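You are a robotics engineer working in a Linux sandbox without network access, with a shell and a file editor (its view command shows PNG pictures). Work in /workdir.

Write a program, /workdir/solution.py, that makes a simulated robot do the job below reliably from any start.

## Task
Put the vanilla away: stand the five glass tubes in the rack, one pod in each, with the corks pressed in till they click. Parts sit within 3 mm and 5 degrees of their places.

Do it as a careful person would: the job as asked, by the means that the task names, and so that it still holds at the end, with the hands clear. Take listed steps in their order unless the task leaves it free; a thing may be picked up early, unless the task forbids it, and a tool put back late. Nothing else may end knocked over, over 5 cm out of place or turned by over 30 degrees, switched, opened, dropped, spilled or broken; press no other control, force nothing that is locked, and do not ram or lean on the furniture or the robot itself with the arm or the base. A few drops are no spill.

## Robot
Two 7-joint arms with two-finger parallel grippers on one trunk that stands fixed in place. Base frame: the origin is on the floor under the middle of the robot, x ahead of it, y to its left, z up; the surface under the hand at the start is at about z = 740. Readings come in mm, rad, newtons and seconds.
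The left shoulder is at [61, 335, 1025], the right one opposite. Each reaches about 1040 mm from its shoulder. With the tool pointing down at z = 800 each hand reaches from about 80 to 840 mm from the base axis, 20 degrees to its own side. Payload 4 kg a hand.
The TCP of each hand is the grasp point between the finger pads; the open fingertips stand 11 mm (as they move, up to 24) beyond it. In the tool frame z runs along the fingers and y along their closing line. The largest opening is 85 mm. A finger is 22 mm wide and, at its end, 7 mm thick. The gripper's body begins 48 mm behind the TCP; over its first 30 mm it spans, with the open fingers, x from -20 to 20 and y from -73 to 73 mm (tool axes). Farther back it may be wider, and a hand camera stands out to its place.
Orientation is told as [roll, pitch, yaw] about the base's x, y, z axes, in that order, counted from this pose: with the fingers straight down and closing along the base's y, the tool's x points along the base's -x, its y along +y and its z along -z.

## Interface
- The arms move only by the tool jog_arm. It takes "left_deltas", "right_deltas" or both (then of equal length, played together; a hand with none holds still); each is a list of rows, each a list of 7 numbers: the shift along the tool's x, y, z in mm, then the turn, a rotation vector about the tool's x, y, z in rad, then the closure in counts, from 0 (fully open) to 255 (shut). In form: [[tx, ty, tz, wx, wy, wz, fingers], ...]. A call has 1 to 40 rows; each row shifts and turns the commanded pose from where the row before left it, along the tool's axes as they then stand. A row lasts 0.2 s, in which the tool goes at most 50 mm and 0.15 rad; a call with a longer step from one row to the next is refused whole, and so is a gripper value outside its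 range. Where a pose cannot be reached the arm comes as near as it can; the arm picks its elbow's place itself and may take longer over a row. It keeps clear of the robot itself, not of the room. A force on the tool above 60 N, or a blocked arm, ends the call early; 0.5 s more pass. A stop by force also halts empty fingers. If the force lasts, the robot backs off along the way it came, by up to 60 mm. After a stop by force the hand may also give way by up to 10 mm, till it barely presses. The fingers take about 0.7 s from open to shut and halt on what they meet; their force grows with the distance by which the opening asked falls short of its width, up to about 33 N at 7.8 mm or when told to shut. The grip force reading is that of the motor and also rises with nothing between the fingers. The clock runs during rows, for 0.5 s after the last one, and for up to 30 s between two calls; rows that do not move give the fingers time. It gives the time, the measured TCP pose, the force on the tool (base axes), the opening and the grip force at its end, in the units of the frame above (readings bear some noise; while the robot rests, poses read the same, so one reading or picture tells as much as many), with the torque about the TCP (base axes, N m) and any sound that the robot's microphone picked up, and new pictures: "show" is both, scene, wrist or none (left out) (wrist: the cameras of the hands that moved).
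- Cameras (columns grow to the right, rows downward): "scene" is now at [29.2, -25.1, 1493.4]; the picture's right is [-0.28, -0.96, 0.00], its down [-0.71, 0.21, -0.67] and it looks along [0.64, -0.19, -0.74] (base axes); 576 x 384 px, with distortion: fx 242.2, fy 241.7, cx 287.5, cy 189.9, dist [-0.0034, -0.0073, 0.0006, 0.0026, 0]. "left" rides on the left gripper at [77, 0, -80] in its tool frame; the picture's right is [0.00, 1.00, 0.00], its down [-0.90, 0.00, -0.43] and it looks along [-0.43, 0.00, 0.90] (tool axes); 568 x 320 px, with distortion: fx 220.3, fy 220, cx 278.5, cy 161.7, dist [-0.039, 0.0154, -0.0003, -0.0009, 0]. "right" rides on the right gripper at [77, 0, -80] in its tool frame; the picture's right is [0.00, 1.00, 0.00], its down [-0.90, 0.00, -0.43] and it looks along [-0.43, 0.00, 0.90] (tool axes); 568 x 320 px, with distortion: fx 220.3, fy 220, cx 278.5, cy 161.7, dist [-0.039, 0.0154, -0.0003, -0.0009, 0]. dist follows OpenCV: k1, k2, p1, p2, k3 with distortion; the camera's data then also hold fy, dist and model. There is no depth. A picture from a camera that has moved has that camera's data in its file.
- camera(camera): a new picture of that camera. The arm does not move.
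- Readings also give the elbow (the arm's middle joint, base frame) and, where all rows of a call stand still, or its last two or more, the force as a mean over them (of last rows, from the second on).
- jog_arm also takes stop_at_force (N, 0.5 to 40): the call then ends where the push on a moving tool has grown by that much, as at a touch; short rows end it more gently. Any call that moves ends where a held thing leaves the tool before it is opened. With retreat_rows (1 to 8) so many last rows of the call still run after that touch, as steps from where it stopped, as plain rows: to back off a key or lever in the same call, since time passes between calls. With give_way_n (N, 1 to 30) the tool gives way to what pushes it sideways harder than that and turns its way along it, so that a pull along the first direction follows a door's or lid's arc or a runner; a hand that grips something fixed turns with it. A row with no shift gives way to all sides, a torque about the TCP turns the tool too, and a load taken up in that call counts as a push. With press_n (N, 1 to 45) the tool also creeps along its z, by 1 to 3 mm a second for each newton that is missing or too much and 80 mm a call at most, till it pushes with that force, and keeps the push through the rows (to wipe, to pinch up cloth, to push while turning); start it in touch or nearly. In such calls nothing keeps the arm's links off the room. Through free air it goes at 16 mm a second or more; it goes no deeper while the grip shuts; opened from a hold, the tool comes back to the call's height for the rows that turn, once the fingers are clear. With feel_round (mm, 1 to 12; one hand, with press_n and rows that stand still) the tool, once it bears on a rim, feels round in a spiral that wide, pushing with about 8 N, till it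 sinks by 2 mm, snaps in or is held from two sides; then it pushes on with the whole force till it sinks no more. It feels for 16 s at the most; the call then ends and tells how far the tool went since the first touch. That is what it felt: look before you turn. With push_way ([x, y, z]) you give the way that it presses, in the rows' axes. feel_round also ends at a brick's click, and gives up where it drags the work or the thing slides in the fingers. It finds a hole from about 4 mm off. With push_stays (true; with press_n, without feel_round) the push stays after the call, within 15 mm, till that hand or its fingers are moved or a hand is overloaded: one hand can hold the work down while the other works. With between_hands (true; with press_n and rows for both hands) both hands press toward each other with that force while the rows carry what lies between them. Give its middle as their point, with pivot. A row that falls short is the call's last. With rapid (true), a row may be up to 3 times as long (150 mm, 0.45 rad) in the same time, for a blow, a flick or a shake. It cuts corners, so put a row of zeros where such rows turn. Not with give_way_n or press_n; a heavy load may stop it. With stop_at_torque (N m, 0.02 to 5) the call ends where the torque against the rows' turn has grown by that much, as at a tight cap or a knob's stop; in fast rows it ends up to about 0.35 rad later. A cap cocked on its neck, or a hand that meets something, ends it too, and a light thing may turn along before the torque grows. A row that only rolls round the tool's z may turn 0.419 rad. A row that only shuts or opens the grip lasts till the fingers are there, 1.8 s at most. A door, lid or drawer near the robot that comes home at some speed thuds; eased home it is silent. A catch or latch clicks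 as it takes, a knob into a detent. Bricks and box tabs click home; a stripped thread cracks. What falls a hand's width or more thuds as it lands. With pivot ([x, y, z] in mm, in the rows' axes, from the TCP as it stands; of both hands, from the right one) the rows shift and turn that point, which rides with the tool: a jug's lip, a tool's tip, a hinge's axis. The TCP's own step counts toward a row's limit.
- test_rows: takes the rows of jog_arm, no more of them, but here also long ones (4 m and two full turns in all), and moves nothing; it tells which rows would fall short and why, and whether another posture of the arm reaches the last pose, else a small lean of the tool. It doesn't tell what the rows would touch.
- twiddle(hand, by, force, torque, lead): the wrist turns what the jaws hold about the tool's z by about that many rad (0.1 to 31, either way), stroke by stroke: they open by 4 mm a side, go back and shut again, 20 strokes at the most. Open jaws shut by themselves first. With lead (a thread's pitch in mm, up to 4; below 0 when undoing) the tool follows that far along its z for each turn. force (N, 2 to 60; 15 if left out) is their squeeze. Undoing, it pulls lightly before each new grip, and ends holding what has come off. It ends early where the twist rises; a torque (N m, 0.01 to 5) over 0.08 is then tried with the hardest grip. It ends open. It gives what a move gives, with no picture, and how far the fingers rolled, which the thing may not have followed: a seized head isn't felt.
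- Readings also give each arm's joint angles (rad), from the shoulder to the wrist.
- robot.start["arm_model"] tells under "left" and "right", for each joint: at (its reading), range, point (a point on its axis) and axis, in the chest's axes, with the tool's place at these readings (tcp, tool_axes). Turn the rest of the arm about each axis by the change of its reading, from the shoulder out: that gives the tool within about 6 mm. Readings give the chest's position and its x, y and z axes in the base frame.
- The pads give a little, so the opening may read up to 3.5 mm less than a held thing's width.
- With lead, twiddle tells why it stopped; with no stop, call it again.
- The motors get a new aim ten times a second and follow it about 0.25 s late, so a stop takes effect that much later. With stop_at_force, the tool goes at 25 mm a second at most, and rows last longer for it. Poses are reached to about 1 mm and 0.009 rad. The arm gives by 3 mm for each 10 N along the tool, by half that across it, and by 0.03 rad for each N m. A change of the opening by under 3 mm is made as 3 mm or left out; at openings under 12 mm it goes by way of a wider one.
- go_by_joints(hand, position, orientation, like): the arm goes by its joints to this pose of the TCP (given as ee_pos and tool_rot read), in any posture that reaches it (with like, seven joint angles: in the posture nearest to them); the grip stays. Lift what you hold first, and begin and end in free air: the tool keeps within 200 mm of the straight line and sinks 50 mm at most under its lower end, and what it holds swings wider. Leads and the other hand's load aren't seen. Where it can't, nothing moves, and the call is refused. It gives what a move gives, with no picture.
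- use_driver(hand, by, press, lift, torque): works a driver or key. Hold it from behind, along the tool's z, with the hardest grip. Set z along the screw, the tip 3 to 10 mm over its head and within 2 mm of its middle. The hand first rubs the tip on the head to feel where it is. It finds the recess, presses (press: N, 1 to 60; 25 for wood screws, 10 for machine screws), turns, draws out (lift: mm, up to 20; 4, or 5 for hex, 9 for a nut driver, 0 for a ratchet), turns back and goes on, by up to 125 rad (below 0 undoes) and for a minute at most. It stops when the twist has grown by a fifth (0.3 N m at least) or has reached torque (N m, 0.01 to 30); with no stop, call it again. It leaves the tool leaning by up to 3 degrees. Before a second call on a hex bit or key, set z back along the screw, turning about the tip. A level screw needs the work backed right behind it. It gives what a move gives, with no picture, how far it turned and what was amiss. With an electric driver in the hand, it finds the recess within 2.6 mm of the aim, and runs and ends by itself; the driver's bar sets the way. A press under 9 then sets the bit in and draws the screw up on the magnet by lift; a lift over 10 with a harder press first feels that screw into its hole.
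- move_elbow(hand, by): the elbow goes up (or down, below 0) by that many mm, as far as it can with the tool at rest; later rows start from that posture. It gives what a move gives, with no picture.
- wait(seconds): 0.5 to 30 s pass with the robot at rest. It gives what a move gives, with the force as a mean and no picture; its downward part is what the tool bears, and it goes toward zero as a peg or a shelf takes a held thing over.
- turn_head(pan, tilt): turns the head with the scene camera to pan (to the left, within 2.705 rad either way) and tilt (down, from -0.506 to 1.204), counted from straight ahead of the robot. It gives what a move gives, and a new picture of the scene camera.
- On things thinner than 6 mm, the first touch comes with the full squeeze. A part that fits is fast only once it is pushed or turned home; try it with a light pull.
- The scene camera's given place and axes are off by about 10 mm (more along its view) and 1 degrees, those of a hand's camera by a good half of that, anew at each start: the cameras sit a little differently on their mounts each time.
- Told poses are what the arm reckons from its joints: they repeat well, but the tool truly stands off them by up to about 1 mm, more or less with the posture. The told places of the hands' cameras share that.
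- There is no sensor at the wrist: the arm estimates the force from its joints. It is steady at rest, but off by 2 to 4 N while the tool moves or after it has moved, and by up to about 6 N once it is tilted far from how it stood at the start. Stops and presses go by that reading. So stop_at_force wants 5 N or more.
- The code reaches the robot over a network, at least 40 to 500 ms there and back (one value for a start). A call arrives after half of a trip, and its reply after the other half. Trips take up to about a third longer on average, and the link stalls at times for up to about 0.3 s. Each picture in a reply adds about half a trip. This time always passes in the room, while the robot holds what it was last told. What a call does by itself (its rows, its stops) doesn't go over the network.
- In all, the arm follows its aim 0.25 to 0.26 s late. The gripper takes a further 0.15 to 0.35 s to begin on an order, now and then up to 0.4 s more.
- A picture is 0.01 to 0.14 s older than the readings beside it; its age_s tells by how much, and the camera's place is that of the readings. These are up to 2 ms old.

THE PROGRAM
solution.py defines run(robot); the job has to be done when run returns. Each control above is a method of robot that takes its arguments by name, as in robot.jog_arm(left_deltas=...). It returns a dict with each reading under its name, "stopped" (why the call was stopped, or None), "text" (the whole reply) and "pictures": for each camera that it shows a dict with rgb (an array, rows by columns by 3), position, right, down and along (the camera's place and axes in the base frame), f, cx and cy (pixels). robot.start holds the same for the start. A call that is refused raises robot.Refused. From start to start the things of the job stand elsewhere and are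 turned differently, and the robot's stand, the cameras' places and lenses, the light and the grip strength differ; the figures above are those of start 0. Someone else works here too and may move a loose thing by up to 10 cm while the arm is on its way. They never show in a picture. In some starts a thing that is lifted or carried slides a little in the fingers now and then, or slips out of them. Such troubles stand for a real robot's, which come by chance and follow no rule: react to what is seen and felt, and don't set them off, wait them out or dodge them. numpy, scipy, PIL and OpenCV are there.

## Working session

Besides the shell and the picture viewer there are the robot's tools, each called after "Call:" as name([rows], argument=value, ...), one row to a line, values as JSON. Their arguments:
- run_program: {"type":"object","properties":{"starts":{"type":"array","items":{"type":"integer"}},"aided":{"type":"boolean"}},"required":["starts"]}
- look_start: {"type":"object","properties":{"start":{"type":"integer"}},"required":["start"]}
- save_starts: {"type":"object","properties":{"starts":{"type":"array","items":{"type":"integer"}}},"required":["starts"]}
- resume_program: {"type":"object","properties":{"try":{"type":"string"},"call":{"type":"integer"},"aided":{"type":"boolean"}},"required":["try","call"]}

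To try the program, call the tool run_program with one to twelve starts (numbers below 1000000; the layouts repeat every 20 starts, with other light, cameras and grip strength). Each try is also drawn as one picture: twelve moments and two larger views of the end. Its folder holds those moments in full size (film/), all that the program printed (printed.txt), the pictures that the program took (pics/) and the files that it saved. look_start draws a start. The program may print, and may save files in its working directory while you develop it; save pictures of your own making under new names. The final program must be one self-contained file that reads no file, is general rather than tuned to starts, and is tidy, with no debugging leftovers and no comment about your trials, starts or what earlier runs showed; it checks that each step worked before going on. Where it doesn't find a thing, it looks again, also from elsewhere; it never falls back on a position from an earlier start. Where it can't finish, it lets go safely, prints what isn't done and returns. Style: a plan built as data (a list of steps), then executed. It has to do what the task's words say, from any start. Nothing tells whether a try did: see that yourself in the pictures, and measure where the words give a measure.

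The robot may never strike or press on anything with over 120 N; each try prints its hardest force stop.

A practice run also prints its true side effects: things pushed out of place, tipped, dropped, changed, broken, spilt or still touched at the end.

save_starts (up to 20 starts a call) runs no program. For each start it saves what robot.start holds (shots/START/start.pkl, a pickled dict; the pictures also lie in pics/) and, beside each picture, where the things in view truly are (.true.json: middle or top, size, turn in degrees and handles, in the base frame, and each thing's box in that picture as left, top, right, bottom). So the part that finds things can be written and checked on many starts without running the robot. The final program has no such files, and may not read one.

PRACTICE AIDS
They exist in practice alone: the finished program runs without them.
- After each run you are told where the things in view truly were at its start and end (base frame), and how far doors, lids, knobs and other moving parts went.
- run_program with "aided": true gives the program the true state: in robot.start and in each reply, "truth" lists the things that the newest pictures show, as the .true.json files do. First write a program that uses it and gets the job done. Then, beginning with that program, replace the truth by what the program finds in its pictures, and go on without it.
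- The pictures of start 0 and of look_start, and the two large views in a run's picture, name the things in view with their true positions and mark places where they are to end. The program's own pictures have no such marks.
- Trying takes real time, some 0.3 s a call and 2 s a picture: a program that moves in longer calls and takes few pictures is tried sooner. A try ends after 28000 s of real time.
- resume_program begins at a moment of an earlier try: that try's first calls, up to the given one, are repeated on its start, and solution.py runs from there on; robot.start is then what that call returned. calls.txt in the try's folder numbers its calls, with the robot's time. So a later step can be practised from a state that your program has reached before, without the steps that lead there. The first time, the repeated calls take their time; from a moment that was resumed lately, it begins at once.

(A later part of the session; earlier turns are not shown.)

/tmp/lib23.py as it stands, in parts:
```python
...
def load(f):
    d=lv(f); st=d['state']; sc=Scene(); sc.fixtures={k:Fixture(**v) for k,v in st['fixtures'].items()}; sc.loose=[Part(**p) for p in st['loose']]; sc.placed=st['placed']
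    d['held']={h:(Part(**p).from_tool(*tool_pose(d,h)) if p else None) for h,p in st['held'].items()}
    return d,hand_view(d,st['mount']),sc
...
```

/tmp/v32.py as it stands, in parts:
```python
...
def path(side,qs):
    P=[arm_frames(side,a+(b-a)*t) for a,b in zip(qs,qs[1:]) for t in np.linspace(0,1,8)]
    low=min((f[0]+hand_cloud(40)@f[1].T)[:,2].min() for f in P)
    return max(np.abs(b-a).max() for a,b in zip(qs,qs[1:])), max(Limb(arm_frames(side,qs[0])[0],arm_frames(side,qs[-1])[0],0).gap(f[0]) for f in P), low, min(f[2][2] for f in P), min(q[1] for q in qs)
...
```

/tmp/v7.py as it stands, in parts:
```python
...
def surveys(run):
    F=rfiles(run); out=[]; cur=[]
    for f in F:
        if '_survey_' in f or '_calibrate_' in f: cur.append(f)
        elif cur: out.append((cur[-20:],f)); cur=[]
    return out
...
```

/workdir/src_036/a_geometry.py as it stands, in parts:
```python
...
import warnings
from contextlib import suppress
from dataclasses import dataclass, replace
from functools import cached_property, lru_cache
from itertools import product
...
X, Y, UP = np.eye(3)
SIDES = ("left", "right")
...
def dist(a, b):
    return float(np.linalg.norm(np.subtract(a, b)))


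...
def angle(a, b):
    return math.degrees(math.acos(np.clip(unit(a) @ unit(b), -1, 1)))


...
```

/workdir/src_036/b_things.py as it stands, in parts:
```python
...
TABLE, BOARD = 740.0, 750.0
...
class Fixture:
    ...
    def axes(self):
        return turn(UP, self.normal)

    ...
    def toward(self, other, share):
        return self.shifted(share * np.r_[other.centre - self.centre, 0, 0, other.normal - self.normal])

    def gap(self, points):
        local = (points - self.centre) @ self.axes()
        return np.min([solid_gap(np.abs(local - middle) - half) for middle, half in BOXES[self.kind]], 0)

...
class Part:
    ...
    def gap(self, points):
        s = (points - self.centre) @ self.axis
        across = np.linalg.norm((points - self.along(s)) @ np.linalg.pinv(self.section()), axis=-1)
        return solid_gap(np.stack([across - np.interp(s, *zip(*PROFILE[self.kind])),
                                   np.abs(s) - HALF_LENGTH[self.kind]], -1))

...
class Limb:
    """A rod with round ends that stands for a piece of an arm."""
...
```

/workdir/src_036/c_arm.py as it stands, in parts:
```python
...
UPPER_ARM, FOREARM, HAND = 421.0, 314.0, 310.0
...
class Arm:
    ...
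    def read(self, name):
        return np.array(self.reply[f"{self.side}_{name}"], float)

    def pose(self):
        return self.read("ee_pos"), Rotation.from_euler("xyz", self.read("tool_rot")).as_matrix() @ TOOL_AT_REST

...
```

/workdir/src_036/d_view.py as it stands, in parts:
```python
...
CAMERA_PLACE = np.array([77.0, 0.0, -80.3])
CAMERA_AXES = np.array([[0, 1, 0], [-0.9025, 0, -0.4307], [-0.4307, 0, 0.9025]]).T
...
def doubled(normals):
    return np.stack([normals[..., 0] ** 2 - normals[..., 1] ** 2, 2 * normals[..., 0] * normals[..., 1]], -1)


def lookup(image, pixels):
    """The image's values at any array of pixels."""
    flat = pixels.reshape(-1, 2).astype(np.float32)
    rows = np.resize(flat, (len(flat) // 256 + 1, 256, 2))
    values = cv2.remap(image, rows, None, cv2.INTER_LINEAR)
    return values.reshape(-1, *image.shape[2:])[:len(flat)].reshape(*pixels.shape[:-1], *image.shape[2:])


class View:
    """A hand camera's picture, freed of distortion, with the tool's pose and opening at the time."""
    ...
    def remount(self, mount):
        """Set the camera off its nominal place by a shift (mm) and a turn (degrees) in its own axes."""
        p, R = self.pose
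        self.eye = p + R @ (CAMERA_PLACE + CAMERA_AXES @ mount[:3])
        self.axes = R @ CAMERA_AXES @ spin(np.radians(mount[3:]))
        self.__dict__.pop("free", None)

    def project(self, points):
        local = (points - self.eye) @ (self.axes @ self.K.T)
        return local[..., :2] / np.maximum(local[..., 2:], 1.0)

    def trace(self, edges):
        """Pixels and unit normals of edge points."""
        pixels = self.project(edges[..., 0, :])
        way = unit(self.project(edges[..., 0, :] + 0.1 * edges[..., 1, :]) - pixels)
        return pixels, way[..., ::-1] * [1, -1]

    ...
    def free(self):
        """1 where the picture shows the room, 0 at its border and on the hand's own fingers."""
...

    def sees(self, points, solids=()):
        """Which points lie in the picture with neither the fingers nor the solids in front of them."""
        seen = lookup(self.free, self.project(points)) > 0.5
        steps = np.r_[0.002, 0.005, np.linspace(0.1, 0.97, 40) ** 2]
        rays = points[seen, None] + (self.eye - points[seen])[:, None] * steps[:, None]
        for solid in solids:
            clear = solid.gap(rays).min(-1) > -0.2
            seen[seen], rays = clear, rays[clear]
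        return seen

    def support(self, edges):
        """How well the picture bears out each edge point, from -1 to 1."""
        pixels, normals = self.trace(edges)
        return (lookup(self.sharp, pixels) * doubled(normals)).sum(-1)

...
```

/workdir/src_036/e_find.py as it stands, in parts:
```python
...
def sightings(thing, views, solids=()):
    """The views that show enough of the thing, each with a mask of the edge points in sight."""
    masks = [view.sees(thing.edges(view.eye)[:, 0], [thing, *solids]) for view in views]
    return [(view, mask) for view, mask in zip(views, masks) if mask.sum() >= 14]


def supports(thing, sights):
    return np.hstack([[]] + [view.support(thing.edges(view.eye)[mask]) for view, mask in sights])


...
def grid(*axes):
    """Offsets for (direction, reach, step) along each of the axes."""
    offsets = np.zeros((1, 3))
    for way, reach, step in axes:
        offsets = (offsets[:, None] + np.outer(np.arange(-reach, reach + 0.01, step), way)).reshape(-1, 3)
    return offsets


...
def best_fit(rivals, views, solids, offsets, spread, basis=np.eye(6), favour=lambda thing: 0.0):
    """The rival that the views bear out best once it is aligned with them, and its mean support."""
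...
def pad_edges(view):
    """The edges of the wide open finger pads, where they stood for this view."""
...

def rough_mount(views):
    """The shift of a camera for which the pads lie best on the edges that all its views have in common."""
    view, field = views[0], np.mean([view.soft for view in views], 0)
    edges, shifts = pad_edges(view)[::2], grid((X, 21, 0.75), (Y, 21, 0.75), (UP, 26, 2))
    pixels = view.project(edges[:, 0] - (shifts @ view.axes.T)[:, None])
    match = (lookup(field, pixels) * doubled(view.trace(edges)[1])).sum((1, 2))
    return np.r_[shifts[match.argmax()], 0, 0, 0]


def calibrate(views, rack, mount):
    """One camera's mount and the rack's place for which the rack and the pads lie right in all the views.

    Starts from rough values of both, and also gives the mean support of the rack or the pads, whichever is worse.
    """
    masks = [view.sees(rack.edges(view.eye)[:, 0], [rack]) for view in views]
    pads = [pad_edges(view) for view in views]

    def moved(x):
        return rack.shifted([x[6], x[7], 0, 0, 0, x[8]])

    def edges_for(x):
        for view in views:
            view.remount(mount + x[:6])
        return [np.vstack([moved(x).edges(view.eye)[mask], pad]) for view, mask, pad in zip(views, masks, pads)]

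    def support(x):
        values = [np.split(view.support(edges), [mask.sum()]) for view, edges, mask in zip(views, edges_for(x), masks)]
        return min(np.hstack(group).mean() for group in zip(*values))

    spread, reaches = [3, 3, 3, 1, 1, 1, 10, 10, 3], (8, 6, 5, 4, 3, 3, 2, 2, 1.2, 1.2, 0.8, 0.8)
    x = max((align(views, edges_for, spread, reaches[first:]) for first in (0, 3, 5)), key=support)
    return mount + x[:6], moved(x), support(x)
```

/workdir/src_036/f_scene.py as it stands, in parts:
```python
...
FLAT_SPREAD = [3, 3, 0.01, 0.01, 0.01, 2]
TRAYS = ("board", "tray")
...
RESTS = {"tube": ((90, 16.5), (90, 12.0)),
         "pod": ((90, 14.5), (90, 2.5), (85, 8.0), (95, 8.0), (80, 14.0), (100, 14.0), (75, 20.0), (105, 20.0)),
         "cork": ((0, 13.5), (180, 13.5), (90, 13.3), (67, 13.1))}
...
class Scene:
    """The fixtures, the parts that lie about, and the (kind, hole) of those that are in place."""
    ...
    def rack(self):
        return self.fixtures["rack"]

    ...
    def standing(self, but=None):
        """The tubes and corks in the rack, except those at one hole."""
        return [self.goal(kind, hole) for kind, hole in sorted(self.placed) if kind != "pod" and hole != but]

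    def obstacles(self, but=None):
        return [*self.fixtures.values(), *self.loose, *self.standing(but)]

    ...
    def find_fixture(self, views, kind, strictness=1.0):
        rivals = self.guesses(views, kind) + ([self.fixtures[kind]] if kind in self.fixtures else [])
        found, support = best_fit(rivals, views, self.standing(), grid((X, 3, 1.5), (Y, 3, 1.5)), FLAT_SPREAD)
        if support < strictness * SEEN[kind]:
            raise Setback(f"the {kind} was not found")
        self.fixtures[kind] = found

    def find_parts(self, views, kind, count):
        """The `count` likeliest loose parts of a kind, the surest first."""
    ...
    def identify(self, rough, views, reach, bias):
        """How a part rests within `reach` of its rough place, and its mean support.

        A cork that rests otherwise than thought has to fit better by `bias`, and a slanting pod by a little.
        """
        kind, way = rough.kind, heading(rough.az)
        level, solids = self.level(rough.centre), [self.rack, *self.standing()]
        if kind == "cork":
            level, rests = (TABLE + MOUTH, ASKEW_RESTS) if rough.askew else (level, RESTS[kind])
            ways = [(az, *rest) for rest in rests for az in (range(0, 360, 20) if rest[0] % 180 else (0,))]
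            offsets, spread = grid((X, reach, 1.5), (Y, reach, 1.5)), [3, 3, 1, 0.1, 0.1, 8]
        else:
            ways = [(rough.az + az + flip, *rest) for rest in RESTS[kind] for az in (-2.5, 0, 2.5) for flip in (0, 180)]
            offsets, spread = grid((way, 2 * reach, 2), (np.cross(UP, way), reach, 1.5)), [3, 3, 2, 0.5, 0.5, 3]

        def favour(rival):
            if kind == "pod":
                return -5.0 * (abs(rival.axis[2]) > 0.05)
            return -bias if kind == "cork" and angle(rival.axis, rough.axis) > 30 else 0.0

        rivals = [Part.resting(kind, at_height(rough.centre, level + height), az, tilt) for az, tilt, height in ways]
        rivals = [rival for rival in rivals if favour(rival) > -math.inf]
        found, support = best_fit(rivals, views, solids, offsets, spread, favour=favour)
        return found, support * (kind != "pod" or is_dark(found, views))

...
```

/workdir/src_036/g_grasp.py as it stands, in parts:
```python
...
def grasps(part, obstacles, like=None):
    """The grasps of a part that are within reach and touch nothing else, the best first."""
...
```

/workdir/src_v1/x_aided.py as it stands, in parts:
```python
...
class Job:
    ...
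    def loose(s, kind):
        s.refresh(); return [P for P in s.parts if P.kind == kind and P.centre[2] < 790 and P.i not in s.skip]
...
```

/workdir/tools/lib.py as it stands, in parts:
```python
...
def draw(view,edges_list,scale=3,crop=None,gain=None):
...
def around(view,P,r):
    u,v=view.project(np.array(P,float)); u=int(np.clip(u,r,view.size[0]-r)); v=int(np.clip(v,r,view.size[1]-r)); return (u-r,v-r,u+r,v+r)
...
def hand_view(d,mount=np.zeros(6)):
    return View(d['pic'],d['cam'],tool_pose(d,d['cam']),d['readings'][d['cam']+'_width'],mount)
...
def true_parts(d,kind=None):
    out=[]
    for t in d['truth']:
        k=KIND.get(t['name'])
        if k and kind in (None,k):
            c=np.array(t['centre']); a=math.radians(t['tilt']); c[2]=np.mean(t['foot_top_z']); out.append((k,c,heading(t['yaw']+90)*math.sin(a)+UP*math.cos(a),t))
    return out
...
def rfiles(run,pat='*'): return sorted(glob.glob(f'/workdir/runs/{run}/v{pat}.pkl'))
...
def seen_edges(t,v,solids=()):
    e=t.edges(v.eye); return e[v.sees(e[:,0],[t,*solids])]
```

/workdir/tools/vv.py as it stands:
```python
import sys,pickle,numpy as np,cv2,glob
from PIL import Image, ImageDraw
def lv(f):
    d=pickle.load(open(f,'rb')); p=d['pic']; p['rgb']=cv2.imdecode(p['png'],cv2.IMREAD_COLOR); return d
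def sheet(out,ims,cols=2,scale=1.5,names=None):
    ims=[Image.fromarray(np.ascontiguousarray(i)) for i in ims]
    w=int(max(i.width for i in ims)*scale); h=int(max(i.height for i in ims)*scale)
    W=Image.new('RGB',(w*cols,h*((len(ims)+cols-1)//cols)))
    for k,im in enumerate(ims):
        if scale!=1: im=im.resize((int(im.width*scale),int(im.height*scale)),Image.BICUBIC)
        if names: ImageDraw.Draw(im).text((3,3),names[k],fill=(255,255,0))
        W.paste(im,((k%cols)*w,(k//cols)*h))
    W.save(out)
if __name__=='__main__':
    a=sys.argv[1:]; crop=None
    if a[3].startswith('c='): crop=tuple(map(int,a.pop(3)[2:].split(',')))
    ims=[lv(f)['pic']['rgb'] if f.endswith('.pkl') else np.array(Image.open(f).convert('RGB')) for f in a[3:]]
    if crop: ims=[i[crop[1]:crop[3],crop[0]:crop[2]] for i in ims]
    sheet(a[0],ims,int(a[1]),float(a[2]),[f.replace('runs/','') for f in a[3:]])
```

```bash
cd /workdir && cat > /tmp/mem.py <<'E'
exec(open('/workdir/tools/lib.py').read())
import tracemalloc, resource
run=sys.argv[1]
fs=rfiles(run); sv=[f for f in fs if '_survey_' in f][:12]; cal=[f for f in fs if '_calibrate_' in f][:8]
tk=[f for f in fs if '_take_' in f]
st=lv(tk[0])['state']
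def rss(): return resource.getrusage(resource.RUSAGE_SELF).ru_maxrss/1024
tracemalloc.start()
def stage(name,fn):
    tracemalloc.reset_peak(); t=time.process_time(); r=fn(); c,p=tracemalloc.get_traced_memory(); print(f'{name:22s} now {c/1e6:6.0f} peak {p/1e6:6.0f} MB  maxrss {rss():.0f}  cpu {time.process_time()-t:.1f}'); return r
print('base',rss())
V=stage('views',lambda:[hand_view(lv(f)) for f in sv])
M={s:stage('rough_mount',lambda:rough_mount([v for v in V if v.side==s])) for s in SIDES}
print(M)
for v in V: v.remount(M[v.side])
sc=Scene(); stage('rack',lambda:sc.find_fixture(V,'rack',0.6))
C=[hand_view(lv(f)) for f in cal]
for s in SIDES:
    for v in C:
        if v.side==s: v.remount(M[s])
    M[s],rk,sup=stage('calibrate',lambda:calibrate([v for v in C if v.side==s],sc.rack,M[s]))
V+=C
for v in V: v.remount(M[v.side])
for k in ('rack','table',*TRAYS,'card'): stage(k,lambda:sc.find_fixture(V,k))
for k in RESTS: sc.loose+=stage(k,lambda:sc.find_parts(V,k,5))
stage('grasps',lambda:grasps(sc.loose[0],sc.obstacles()))
E
python /tmp/mem.py 035_start27
```

```text
base 88.18359375
views                  now     87 peak    101 MB  maxrss 186  cpu 0.3
rough_mount            now     87 peak    685 MB  maxrss 753  cpu 0.9
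rough_mount            now     87 peak    685 MB  maxrss 762  cpu 0.5
{'left': array([ 6.75, -5.25,  0.  ,  0.  ,  0.  ,  0.  ]), 'right': array([ 4.5,  6. , -2. ,  0. ,  0. ,  0. ])}
rack                   now    122 peak    173 MB  maxrss 762  cpu 6.3
calibrate              now    166 peak    172 MB  maxrss 762  cpu 0.4
calibrate              now    166 peak    172 MB  maxrss 762  cpu 0.4
rack                   now    183 peak    234 MB  maxrss 762  cpu 8.1
table                  now    183 peak    223 MB  maxrss 762  cpu 2.3
board                  now    184 peak    226 MB  maxrss 762  cpu 3.7
tray                   now    184 peak    226 MB  maxrss 762  cpu 2.9
card                   now    184 peak    223 MB  maxrss 762  cpu 2.6
tube                   now    184 peak    229 MB  maxrss 762  cpu 15.7
pod                    now    184 peak    229 MB  maxrss 762  cpu 18.2
cork                   now    184 peak    234 MB  maxrss 762  cpu 5.0
grasps                 now    184 peak    184 MB  maxrss 762  cpu 0.5
```

```bash
cd /workdir && python - <<'E'
import re
p='src/e_find.py'; s=open(p).read()
old=s[s.index('def rough_mount(views):'):s.index('def calibrate(views, rack, mount):')]
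new='''def rough_mount(views):
    """The shift of a camera for which the pads lie best on the edges that all its views have in common."""
    view, field = views[0], np.mean([view.soft for view in views], 0)
    edges, shifts = pad_edges(view)[::2], grid((X, 21, 0.75), (Y, 21, 0.75), (UP, 26, 2))
    directions, matches = doubled(view.trace(edges)[1]), []
    for batch in np.array_split(shifts, 60):  # all at once would take too much memory
        pixels = view.project(edges[:, 0] - (batch @ view.axes.T)[:, None])
        matches.append((lookup(field, pixels) * directions).sum((1, 2)))
    return np.r_[shifts[np.hstack(matches).argmax()], 0, 0, 0]


'''
open(p,'w').write(s.replace(old,new))
E
python /tmp/mem.py 035_start27 | head -6
ls runs/036_start131/pics | grep png | tail -130 | tr '\n' ' '; cat runs/036_start131/pics/$(ls runs/036_start131/pics | grep json | tail -1)
```

```text
base 88.10546875
views                  now     87 peak    101 MB  maxrss 186  cpu 0.2
rough_mount            now     87 peak    104 MB  maxrss 195  cpu 0.3
rough_mount            now     87 peak    104 MB  maxrss 195  cpu 0.3
{'left': array([ 6.75, -5.25,  0.  ,  0.  ,  0.  ,  0.  ]), 'right': array([ 4.5,  6. , -2. ,  0. ,  0. ,  0. ])}
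rack                   now    122 peak    173 MB  maxrss 277  cpu 5.9
152_right.png 154_left.png 166_right.png 170_left.png 175_left.png 180_left.png 192_right.png 194_left.png 202_right.png 206_left.png 210_left.png 216_left.png 228_right.png 230_left.png 238_right.png 241_left.png 244_left.png 250_left.png 262_right.png 264_left.png 271_right.png 275_left.png 278_left.png 283_left.png 295_right.png 297_left.png 307_right.png 315_right.png 318_right.png 322_right.png 327_right.png 346_left.png 348_right.png 356_left.png 360_right.png 363_right.png 368_right.png 380_left.png 382_right.png 391_left.png 396_right.png 399_right.png 406_right.png 418_left.png 420_right.png 427_left.png 431_right.png 434_right.png 441_right.png 452_left.png 454_right.png 463_left.png 467_right.png 470_right.png 477_right.png 489_left.png 491_right.png 499_left.png 502_right.png 505_right.png 512_right.png 518_right.png 539_right.png 542_right.png 549_right.png 560_right.png 582_right.png 586_right.png 591_right.png 597_right.png 618_right.png 621_right.png 627_right.png 635_right.png 639_left.png 646_left.png 649_left.png 652_left.png 658_left.png 661_right.png 669_right.png 672_right.png 675_right.png 678_right.png 684_right.png 688_right.png 692_left.png 700_left.png 703_left.png 706_left.png 740_right.png 743_right.png 746_right.png 749_right.png 755_right.png 763_right.png 766_right.png 772_right.png 778_right.png 781_left.png 784_left.png 787_left.png 790_left.png 793_left.png 832_right.png 835_right.png 838_right.png 841_right.png 844_right.png 848_right.png 851_left.png 858_left.png 862_left.png 865_left.png 871_left.png 874_right.png 881_right.png 884_right.png 887_right.png 890_right.png 897_right.png 906_right.png 909_right.png 914_right.png 920_right.png 939_right.png 942_right.png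 949_right.png 970_left.png 972_right.png {"position": [508.7, 96.9, 1068.1], "right": [0.0059, -1.0, -0.0038], "down": [-0.7499, -0.0019, -0.6616], "along": [0.6616, 0.0067, -0.7499], "f": 220.3, "cx": 278.5, "cy": 161.7, "fy": 220.0, "dist": [-0.039, 0.0154, -0.0003, -0.0009, 0], "model": "radial", "age_s": 0.042}
```

```bash
cd /workdir && python - <<'E'
import cv2, numpy as np, json
ims=[]
for n in (560,597,635,688,763,848,897,920):
    im=cv2.imread(f'runs/036_start131/pics/{n}_right.png'); cv2.putText(im,str(n),(5,20),0,0.7,(0,0,255),2); ims.append(im)
    print(n,json.load(open(f'runs/036_start131/pics/{n}_right.json'))['position'])
cv2.imwrite('/tmp/v36.png',np.vstack([np.hstack(ims[i:i+2]) for i in range(0,8,2)]))
E
grep -h "FIT follow_rack" runs/03[45]_start*/log.txt runs/027_start*/log.txt runs/022_start*/log.txt | awk '{print $4}' | sort -n | head -40 | tr '\n' ' '; echo; grep -h "FIT follow_rack" runs/03[45]_start*/log.txt runs/027_start*/log.txt runs/022_start*/log.txt | wc -l;  grep -h "FIT check_rack" runs/03[45]_start*/log.txt runs/027_start*/log.txt | awk '{print $4}' | sort -n | head -40 | tr '\n' ' '
```

```text
560 [603.4, -8.8, 1069.3]
597 [603.5, 38.9, 1068.1]
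635 [603.0, 86.0, 1069.4]
688 [604.5, 88.1, 1068.2]
763 [534.7, -40.3, 971.7]
848 [597.7, 92.9, 1068.5]
897 [420.7, -514.4, 1150.8]
920 [610.0, 80.4, 1068.2]
0.11 0.25 0.26 0.28 0.28 0.28 0.30 0.30 0.30 0.30 0.31 0.31 0.31 0.32 0.32 0.32 0.32 0.32 0.32 0.33 0.33 0.33 0.33 0.33 0.33 0.33 0.33 0.33 0.33 0.33 0.33 0.33 0.34 0.34 0.34 0.34 0.34 0.34 0.34 0.34 
664
0.23 0.24 0.24 0.27 0.28 0.28 0.28 0.29 0.29 0.29 0.29 0.30 0.30 0.30 0.30 0.30 0.31 0.31 0.31 0.31 0.32 0.32 0.32 0.32 0.32 0.32 0.32 0.32 0.32 0.33 0.33 0.33 0.33 0.33 0.33 0.34 0.34 0.34 0.34 0.34 
```

View /tmp/v36.png

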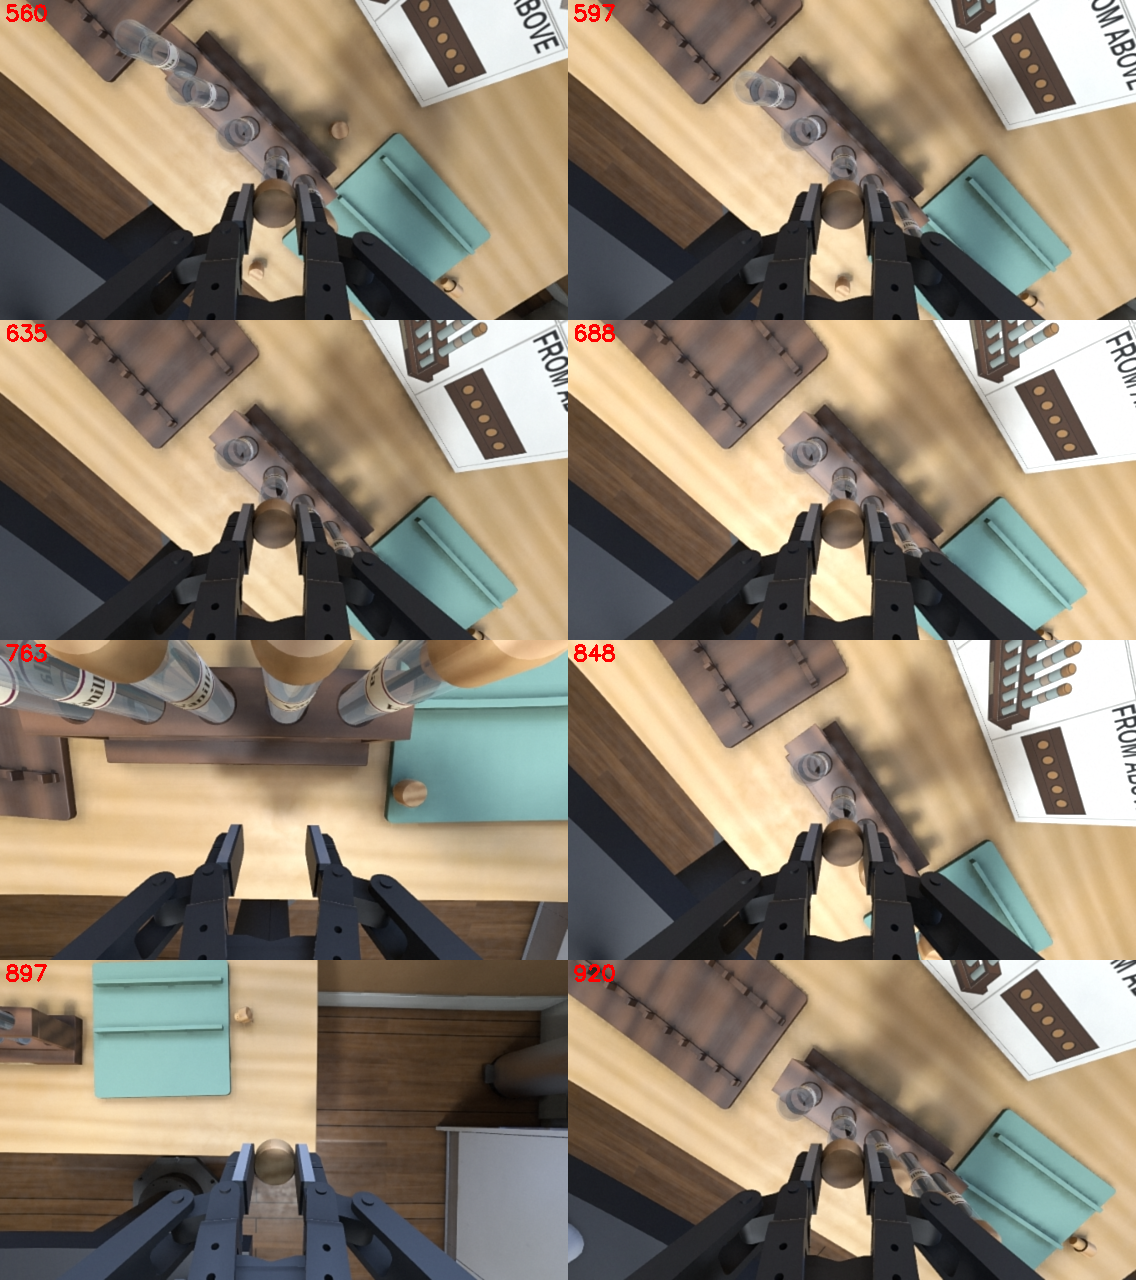

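```bash
cd /workdir && cat > tools/unaided.py <<'E'
# views from an unaided run's pics
exec(open('/workdir/tools/lib.py').read())
def uview(run,name,opening,mount=np.zeros(6)):
    j=json.load(open(f'/workdir/runs/{run}/pics/{name}.json')); j['rgb']=cv2.imread(f'/workdir/runs/{run}/pics/{name}.png')[...,::-1].copy()
    A=np.column_stack([j['right'],j['down'],j['along']]); u,_,vt=np.linalg.svd(A@CAMERA_AXES.T); R=u@vt
    return View(j,name.split('_')[1],(np.array(j['position'])-R@CAMERA_PLACE,R),opening,mount)
def unames(run): return sorted((f[:-4] for f in os.listdir(f'/workdir/runs/{run}/pics') if f.endswith('png') and not f.startswith('000')),key=lambda n:int(n.split('_')[0]))
def ucal(run):
    N=unames(run); V=[uview(run,n,85) for n in N[:12]]; C=[uview(run,n,85) for n in N[12:20]]
    M={s:rough_mount([v for v in V if v.side==s]) for s in SIDES}
    for v in V: v.remount(M[v.side])
    sc=Scene(); sc.find_fixture(V,'rack',0.6); rs=[]
    for s in SIDES:
        for v in C:
            if v.side==s: v.remount(M[s])
        M[s],rk,sup=calibrate([v for v in C if v.side==s],sc.rack,M[s]); rs.append(rk); print(s,M[s],rk,sup)
    sc.fixtures['rack']=rs[0].toward(rs[1],.5)
    return sc,M
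E
cat > /tmp/u1.py <<'E'
exec(open('/workdir/tools/unaided.py').read())
run='036_start131'; sc,M=ucal(run); pickle.dump((sc.rack.centre,sc.rack.normal,M),open('/tmp/u131.pkl','wb'))
ims=[]
class A: pass
for n,k in ((560,1),(597,2),(635,3),(688,3),(848,3),(920,3)):
    v=uview(run,f'{n}_right',26.5,M['right'])
    sc.placed={(kind,h) for kind in ('tube','pod') for h in range(5)}|{('cork',h) for h in range(k)}
    p,R=v.pose; spread=R[:,1]*28; wrist=p-R[:,2]*HAND
    limbs=[Limb(wrist, p - R[:, 2] * 110, 48),Limb(p + R @ [-35, 0, -105], p + R @ [78, 0, -105], 30),Limb(p + R @ [65, -28, -163], p + R @ [65, 28, -163], 28),Limb(p - R[:, 2] * 60 + spread, p - R[:, 2] * 60 - spread, 40),Limb(p - R[:, 2] * 60, p + R[:, 2] * 5, 24)]
    solids=[*limbs,*sc.standing()]
    found,sup=best_fit([sc.rack],[v],solids,grid((X,4,1),(Y,4,1)),FLAT_SPREAD)
    S=sightings(found,[v],solids); s=supports(found,S); print(n,round(sup,2),len(s),found.centre-sc.rack.centre,found.normal-sc.rack.normal, 'camera gap',[round(float(l.gap(v.eye)),1) for l in limbs])
    e=found.edges(v.eye)[S[0][1]] if S else np.zeros((0,2,3))
    ims.append(draw(v,[(e[s>.2],(0,255,0)),(e[s<=.2],(255,0,0))],2,(170,20,440,260),1))
cv2.imwrite('/tmp/u1.png',np.vstack([np.hstack(ims[:3]),np.hstack(ims[3:])])[...,::-1])
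E
python /tmp/u1.py
```

```text
left [ 3.54 -4.33 -0.39  0.58 -0.45  0.52] Fixture(kind='rack', centre=array([565.91,   2.01, 740.  ]), normal=np.float64(0.2221049913441852)) 0.450652996044983
right [  1.33   5.35 -13.13   0.7    0.39  -0.79] Fixture(kind='rack', centre=array([565.15,   1.06, 740.  ]), normal=np.float64(0.18704955150047142)) 0.5443361693588892
560 0.56 29 [-0.47 -0.28 -0.  ] -0.017546068313104568 camera gap [31.4, -19.4, 41.7, 45.1, 61.1]
597 0.53 16 [-0.23 -0.45 -0.  ] 0.13214976806781262 camera gap [31.4, -19.4, 41.7, 45.1, 61.1]
635 0.0 0 [ 0.36 -3.5   0.  ] 0.07452357291956133 camera gap [31.4, -19.4, 41.7, 45.1, 61.1]
688 0.0 0 [ 0.4  -3.55  0.  ] 0.022975562199846644 camera gap [31.4, -19.4, 41.7, 45.1, 61.1]
848 0.0 0 [-4. -4.  0.] 0.0 camera gap [31.4, -19.4, 41.7, 45.1, 61.1]
920 0.52 57 [0.29 1.52 0.  ] -0.02880040851194063 camera gap [31.4, -19.4, 41.7, 45.1, 61.1]
```

View /tmp/u1.png

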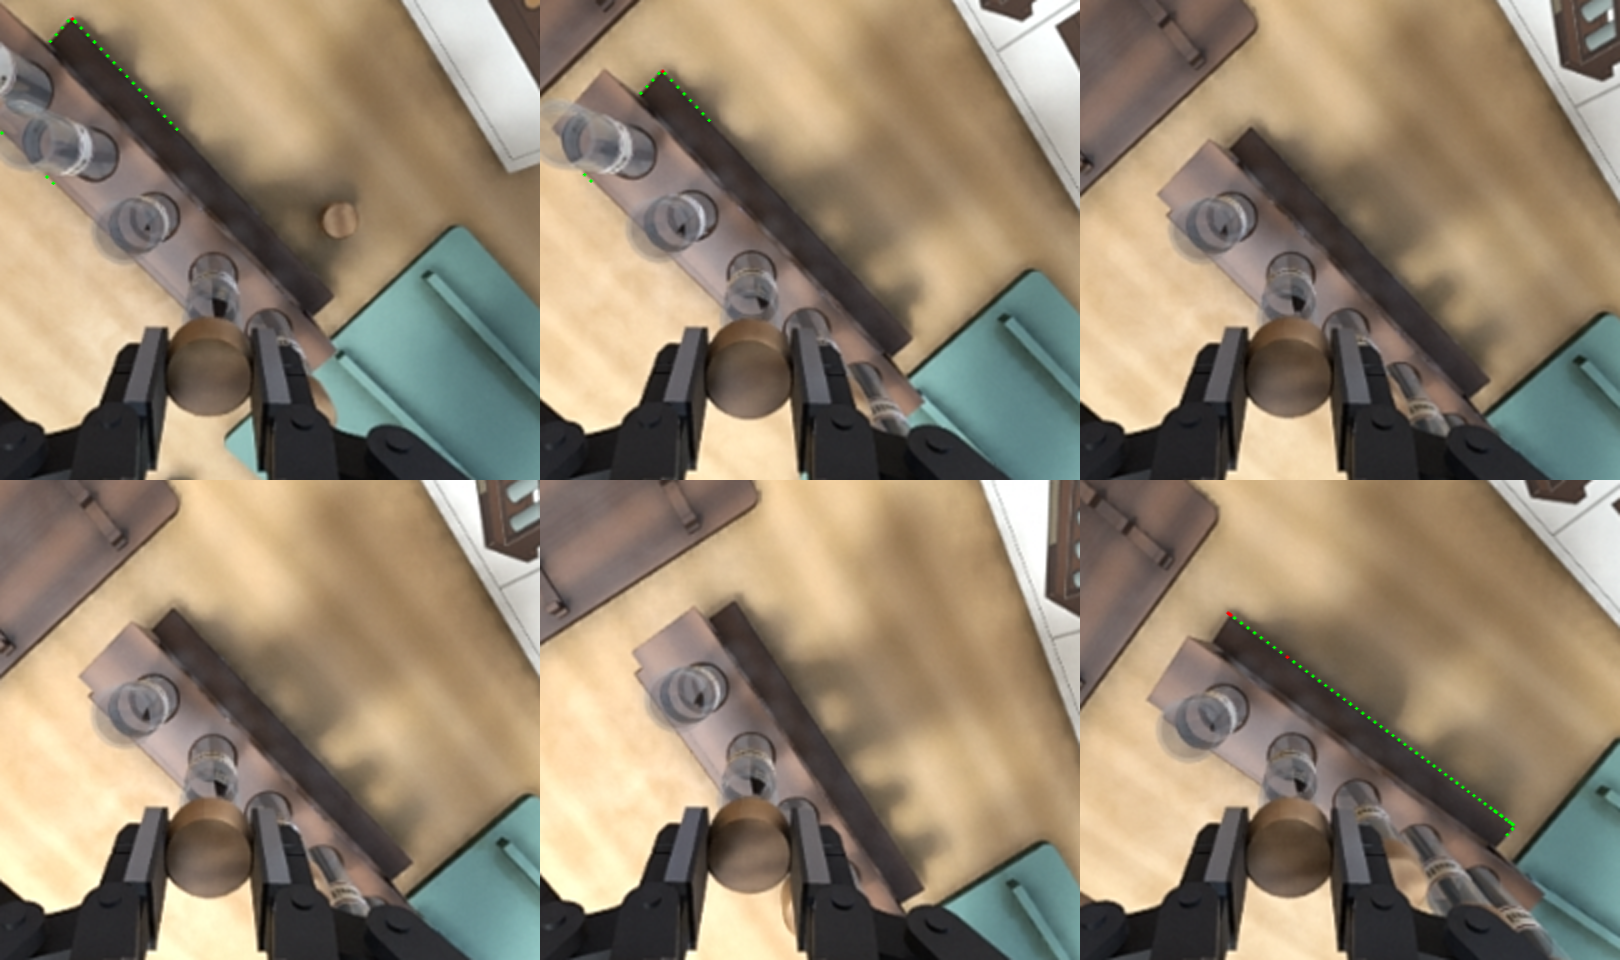

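```bash
cd /workdir && python - <<'E'
p='src/d_view.py'; s=open(p).read()
old='''        for solid in solids:
            clear = solid.gap(rays).min(-1) > -0.2
            seen[seen], rays = clear, rays[clear]
'''
new='''        for solid in solids:
            if solid.gap(self.eye) > 0:  # the camera's own housing hides nothing
                clear = solid.gap(rays).min(-1) > -0.2
                seen[seen], rays = clear, rays[clear]
'''
assert old in s; open(p,'w').write(s.replace(old,new))
E
python /tmp/u1.py
cat > /tmp/u2.py <<'E'
exec(open('/workdir/tools/lib.py').read())
L=[load(rfiles('035_start35',f'{n:04d}_*')[0]) for n in (693,696,699,702)]
V=[l[1] for l in L]; sc=L[1][2]; part=sc.loose[0]
ims=[]
f,s=sc.identify(part,V[:2],9,2.5); print(f,s)
for v in V[:2]:
    e=seen_edges(f,v); sp=v.support(e); t=sc.fixtures['table'].edges(v.eye); t=t[t[:,0,2]>739]
    ims.append(draw(v,[(e[sp>.2],(0,255,0)),(e[sp<=.2],(255,0,0)),(t,(0,0,255))],8,around(v,f.centre,40),1))
cv2.imwrite('/tmp/u2.png',np.hstack(ims)[...,::-1])
for k in (3,4): print(k,sc.identify(part,V[:k],9,5/k), sc.identify(f,V[:k],9,5/k))
E
python /tmp/u2.py
```

```text
left [ 3.54 -4.33 -0.39  0.58 -0.45  0.52] Fixture(kind='rack', centre=array([565.91,   2.01, 740.  ]), normal=np.float64(0.2221049913441852)) 0.450652996044983
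right [  1.33   5.35 -13.13   0.7    0.39  -0.79] Fixture(kind='rack', centre=array([565.15,   1.06, 740.  ]), normal=np.float64(0.18704955150047142)) 0.5443361693588892
560 0.43 243 [-0.24 -0.06 -0.  ] 0.04132346458959707 camera gap [31.4, -19.4, 41.7, 45.1, 61.1]
597 0.46 223 [-0.14 -0.23 -0.  ] 0.07586981263175832 camera gap [31.4, -19.4, 41.7, 45.1, 61.1]
635 0.47 186 [-0.19 -0.04 -0.  ] -0.021102271569065217 camera gap [31.4, -19.4, 41.7, 45.1, 61.1]
688 0.47 186 [-0.03 -0.07 -0.  ] -0.01170092432097622 camera gap [31.4, -19.4, 41.7, 45.1, 61.1]
848 0.54 155 [-0.06 -0.15 -0.  ] 0.0008650980955110799 camera gap [31.4, -19.4, 41.7, 45.1, 61.1]
920 0.46 265 [ 0.27 -0.31 -0.  ] 0.04980774975386662 camera gap [31.4, -19.4, 41.7, 45.1, 61.1]
Part(kind='cork', centre=array([ 419.07, -217.06,  752.94]), axis=array([-0.92, -0.01,  0.39]), side=array([ 0.01, -1.  , -0.  ])) 0.22355382383906622
3 (Part(kind='cork', centre=array([ 424.04, -215.61,  753.74]), axis=array([0., 0., 1.]), side=array([ 0.,  1., -0.])), 0.23784852240776738) (Part(kind='cork', centre=array([ 424.03, -215.61,  753.72]), axis=array([0., 0., 1.]), side=array([ 0.,  1., -0.])), 0.2378292413593286)
4 (Part(kind='cork', centre=array([ 419.13, -215.73,  753.1 ]), axis=array([-0.92, -0.01,  0.39]), side=array([ 0.01, -1.  , -0.  ])), 0.21024753829391862) (Part(kind='cork', centre=array([ 419.14, -215.86,  753.11]), axis=array([-0.92, -0.01,  0.39]), side=array([ 0.01, -1.  , -0.  ])), 0.21370604521285727)
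```

View /tmp/u2.png

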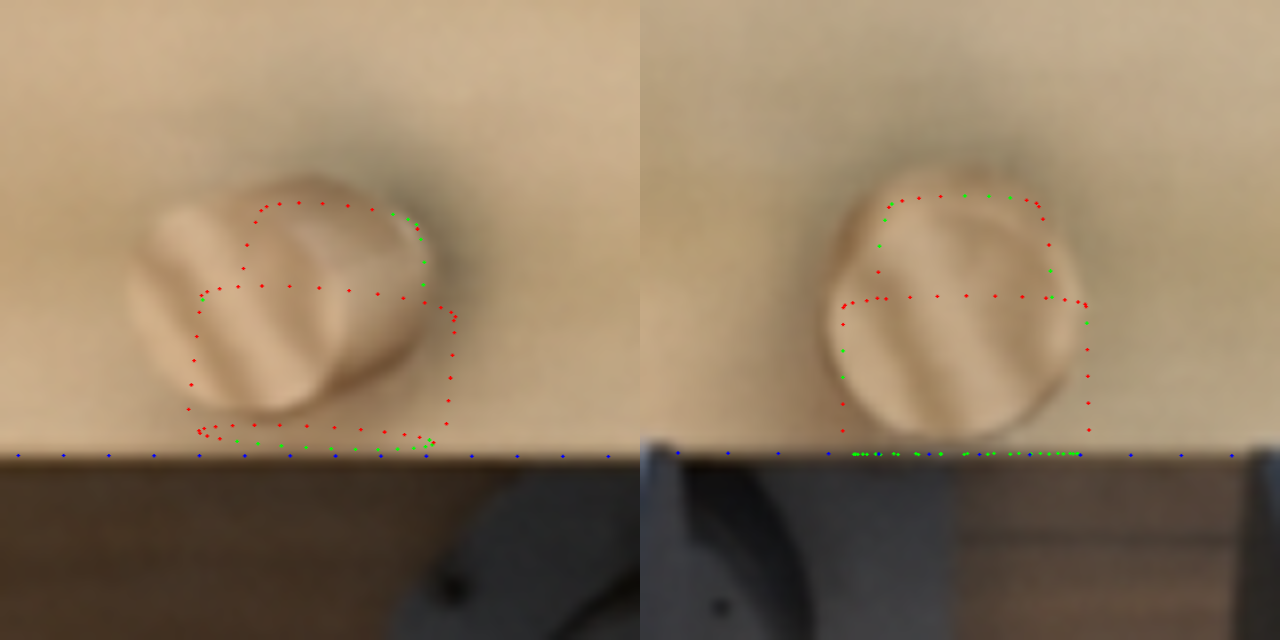

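```bash
cd /workdir && cp -r src /tmp/src_before_rims && python - <<'E'
p='src/d_view.py'; s=open(p).read()
old='''    def sees(self, points, solids=()):
'''
new='''    def without(self, edges):
        """A copy in which the picture does not count along these edges."""
        view = copy(self)
        view.free = self.free.copy()
        pieces = self.project(edges[:, :1] + edges[:, 1:] * [[-3], [3]])
        cv2.polylines(view.free, np.round(pieces).astype(np.int32), False, 0, 4)
        return view

    def sees(self, points, solids=()):
'''
assert old in s; open(p,'w').write(s.replace(old,new))
p='src/a_geometry.py'; s=open(p).read()
open(p,'w').write(s.replace('from contextlib import suppress\n','from contextlib import suppress\nfrom copy import copy\n'))
p='src/f_scene.py'; s=open(p).read()
old='''            offsets, spread = grid((X, reach, 1.5), (Y, reach, 1.5)), [3, 3, 1, 0.1, 0.1, 8]
'''
new=old+'''            rims = np.vstack([self.fixtures[name].edges(UP) for name in ("table", *TRAYS)])
            views = [view.without(rims[rims[:, 0, 2] > TABLE - 1]) for view in views]  # they outshine its outline
'''
assert old in s; open(p,'w').write(s.replace(old,new))
E
python /tmp/u2.py
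cat > /tmp/u3.py <<'E'
# close looks at corks, with and without the rims blanked
exec(open('/workdir/tools/lib.py').read())
cv2.setNumThreads(1)
_w=View.without; res=[]
runs=[r for r in sorted(os.listdir('/workdir/runs')) if r[:3] in ('022','027','034','035')][int(sys.argv[1])::2]
for run in runs:
    fs=rfiles(run); grp=[]
    for f in fs+['end']:
        if '_take_' in f: grp.append(f); continue
        if len(grp)>=2:
            L=[load(g) for g in grp[-2:]]; d,v,sc=L[-1]
            if 'cork' in d['state']['step'] and d['truth']:
                C=[p for p in sc.loose if p.kind=='cork']; T=true_parts(d,'cork')
                if C and T:
                    part=min(C,key=lambda p:dist(p.centre[:2],(v.pose[0])[:2])); t=min(T,key=lambda P:dist(P[1],part.centre)); row=[run,os.path.basename(grp[-1])[:5],dist(t[1],part.centre),t[3]['tilt']]
                    for on in (0,1):
                        View.without=_w if on else (lambda s,e:s)
                        for VV in ([L[0][1]],[L[0][1],v]):
                            fd,s=sc.identify(part,VV,9,5/len(VV)); row.append((dist(fd.centre,t[1]),angle(fd.axis,t[2]),s))
                    res.append(row)
        grp=[]
pickle.dump(res,open(f'/tmp/u3_{sys.argv[1]}.pkl','wb'))
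E
time (python /tmp/u3.py 0 & python /tmp/u3.py 1; wait)
cat > /tmp/u3s.py <<'E'
import pickle, numpy as np
R=sum((pickle.load(open(f'/tmp/u3_{i}.pkl','rb')) for i in (0,1)),[])
real=[r for r in R if r[2]<9]; print(len(R),len(real))
for i,n in enumerate(('old1','old2','new1','new2')):
    A=np.array([r[4+i] for r in real]); print(n,'err mean %.2f p95 %.2f'%(A[:,0].mean(),np.percentile(A[:,0],95)),'wrong',(A[:,1]>30).sum(),'support min',np.sort(A[:,2])[:6].round(2),'mean %.3f'%A[:,2].mean())
for r in R:
    if r[2]>=9 or any(x[1]>30 or x[0]>3 or x[2]<.16 for x in r[4:]): print(r[0],r[1],'%.0f'%r[2],r[3],[tuple(np.round(x,2).tolist()) for x in r[4:]])
E
python /tmp/u3s.py
```

```text
Part(kind='cork', centre=array([ 424.11, -215.4 ,  753.31]), axis=array([ 0., -0.,  1.]), side=array([-0.,  1.,  0.])) 0.22025694428971787
3 (Part(kind='cork', centre=array([ 424.15, -215.56,  753.41]), axis=array([ 0., -0.,  1.]), side=array([-0.,  1.,  0.])), 0.20857503055191493) (Part(kind='cork', centre=array([ 424.14, -215.56,  753.4 ]), axis=array([ 0., -0.,  1.]), side=array([-0.,  1.,  0.])), 0.20874715756444465)
4 (Part(kind='cork', centre=array([ 420.79, -216.31,  753.76]), axis=array([-0.,  0., -1.]), side=array([0., 1., 0.])), 0.1721879665896899) (Part(kind='cork', centre=array([ 420.87, -216.35,  753.81]), axis=array([-0.,  0., -1.]), side=array([0., 1., 0.])), 0.17233229807267123)
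230 226
old1 err mean 0.88 p95 1.83 wrong 10 support min [0.15 0.17 0.17 0.18 0.18 0.18] mean 0.337
old2 err mean 0.88 p95 1.71 wrong 10 support min [0.19 0.2  0.2  0.21 0.21 0.21] mean 0.341
new1 err mean 0.87 p95 1.84 wrong 10 support min [0.1  0.14 0.15 0.17 0.17 0.17] mean 0.331
new2 err mean 0.88 p95 1.70 wrong 10 support min [0.19 0.19 0.2  0.2  0.2  0.2 ] mean 0.337
027_start3 v0779 0 64 [(1.49, 128.62, 0.24), (0.5, 127.78, 0.24), (1.49, 128.62, 0.24), (0.5, 127.78, 0.24)]
027_start7 v0740 261 0 [(257.07, 90.0, 0.21), (260.41, 90.0, 0.11), (259.32, 90.0, 0.03), (267.72, 90.0, 0.05)]
027_start7 v0914 64 0 [(66.76, 67.0, 0.15), (57.66, 90.0, 0.12), (73.79, 67.0, 0.06), (65.38, 67.0, 0.01)]
034_start24 v0670 2 65 [(1.6, 126.71, 0.35), (0.58, 126.39, 0.34), (0.93, 126.9, 0.35), (0.61, 126.38, 0.34)]
035_start35 v0635 69 0 [(69.22, 0.0, 0.31), (69.24, 0.0, 0.17), (69.22, 0.0, 0.31), (69.24, 0.0, 0.17)]
035_start35 v0705 5 0 [(4.87, 67.0, 0.34), (4.4, 180.0, 0.23), (2.28, 90.0, 0.1), (3.38, 180.0, 0.2)]
035_start35 v0824 357 0 [(363.17, 66.99, 0.19), (357.11, 66.99, 0.18), (361.27, 90.0, 0.04), (364.82, 67.0, 0.03)]
035_start39 v0632 0 69 [(0.44, 126.14, 0.25), (1.15, 125.63, 0.25), (0.51, 126.02, 0.23), (1.49, 126.69, 0.21)]
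022_start97 v0486 1 64 [(0.89, 107.76, 0.4), (0.78, 108.17, 0.4), (0.89, 107.76, 0.4), (0.79, 108.15, 0.4)]
022_start99 v0596 1 69 [(0.66, 126.49, 0.37), (0.95, 127.66, 0.38), (1.02, 128.43, 0.36), (1.05, 128.13, 0.37)]
027_start19 v0763 1 90 [(1.23, 179.21, 0.26), (0.74, 179.81, 0.3), (1.23, 179.21, 0.26), (0.74, 179.81, 0.3)]
027_start19 v0859 1 69 [(1.82, 125.84, 0.26), (0.84, 127.86, 0.3), (1.6, 125.57, 0.3), (1.27, 125.87, 0.3)]
027_start5 v0795 1 90 [(0.34, 179.18, 0.32), (1.3, 179.91, 0.31), (0.61, 179.52, 0.33), (1.25, 179.97, 0.31)]
027_start8 v0629 2 0 [(1.66, 0.0, 0.15), (1.48, 0.0, 0.21), (1.66, 0.0, 0.15), (1.48, 0.0, 0.21)]
027_start8 v0738 3 0 [(3.03, 0.0, 0.28), (2.7, 0.0, 0.29), (3.03, 0.0, 0.28), (2.7, 0.0, 0.29)]
035_start37 v0550 2 65 [(1.85, 131.12, 0.45), (1.29, 131.07, 0.42), (1.85, 131.12, 0.45), (1.29, 131.07, 0.42)]
035_start37 v0684 1 0 [(0.96, 0.0, 0.19), (0.98, 0.0, 0.24), (0.95, 0.0, 0.14), (0.99, 0.0, 0.2)]
real	4m1.705s
user	7m32.602s
sys	0m1.618s
```

```bash
cd /workdir; ls -lt out | head -20; cat tools/corksum.py; cat > /tmp/off.py <<'E'
View.without=lambda s,e:s
E
python - <<'E'
import pickle
S=pickle.load(open('/workdir/out/surveys.pkl','rb')); print(len(S))
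E
time (python tools/corktest.py rim 0 2 & python tools/corktest.py rim 1 2; wait)
```

```text
total 16412
-rw-r--r-- 1 agent agent   78745 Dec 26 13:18 solution_036.py
-rw-r--r-- 1 agent agent   77919 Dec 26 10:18 solution_032.py
-rw-r--r-- 1 agent agent   58151 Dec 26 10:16 ct_v4_1.pkl
-rw-r--r-- 1 agent agent   55493 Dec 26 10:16 ct_v4_0.pkl
-rw-r--r-- 1 agent agent  607843 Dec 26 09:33 a.png
-rw-r--r-- 1 agent agent    5317 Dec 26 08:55 ct_t_0.pkl
-rw-r--r-- 1 agent agent   52535 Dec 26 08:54 ct_v1a_1.pkl
-rw-r--r-- 1 agent agent   49769 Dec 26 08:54 ct_v1a_0.pkl
-rw-r--r-- 1 agent agent 1494204 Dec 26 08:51 map.png
-rw-r--r-- 1 agent agent   52535 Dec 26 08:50 ct_base_1.pkl
-rw-r--r-- 1 agent agent   49769 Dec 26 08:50 ct_base_0.pkl
-rw-r--r-- 1 agent agent 1411413 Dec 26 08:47 surveys.pkl
-rw-r--r-- 1 agent agent 1756531 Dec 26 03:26 sheet.png
-rw-r--r-- 1 agent agent 2577618 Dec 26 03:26 s100.png
-rw-r--r-- 1 agent agent   72761 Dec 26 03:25 solution_023.py
-rw-r--r-- 1 agent agent  137277 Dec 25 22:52 c36.png
-rw-r--r-- 1 agent agent  502275 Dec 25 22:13 ud.png
-rw-r--r-- 1 agent agent 1579153 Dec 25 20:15 b.png
-rw-r--r-- 1 agent agent    3823 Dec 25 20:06 mounts.pkl
import sys,glob,pickle,numpy as np
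for name in sys.argv[1:]:
    R=sum((pickle.load(open(f,'rb')) for f in sorted(glob.glob(f'/workdir/out/ct_{name}_?.pkl'))),[])
    miss=[(r['run'],r['gi'],r['n']-sum(r['ok']),round(r['clip'],2)) for r in R if sum(r['ok'])<r['n']]
    marg=[]
    for r in R:
        t=sorted([c['match']*c['sup'] for c in r['cands'] if c['d']<9],reverse=True)[:r['n']]; f=max([c['match']*c['sup'] for c in r['cands'] if c['d']>=20]+[1e-4])
        marg.append(min(t)/f if len(t)==r['n'] else 0)
    print(name,len(R),'corks',sum(r['n'] for r in R),'missed',sum(m[2] for m in miss),'cpu %.1f'%np.mean([r['cpu'] for r in R]),'margins',np.percentile(marg,[2,5,10,25,50]).round(2)); print('  ',sorted(miss))
363
real	3m36.766s
user	6m57.394s
sys	0m2.626s
```

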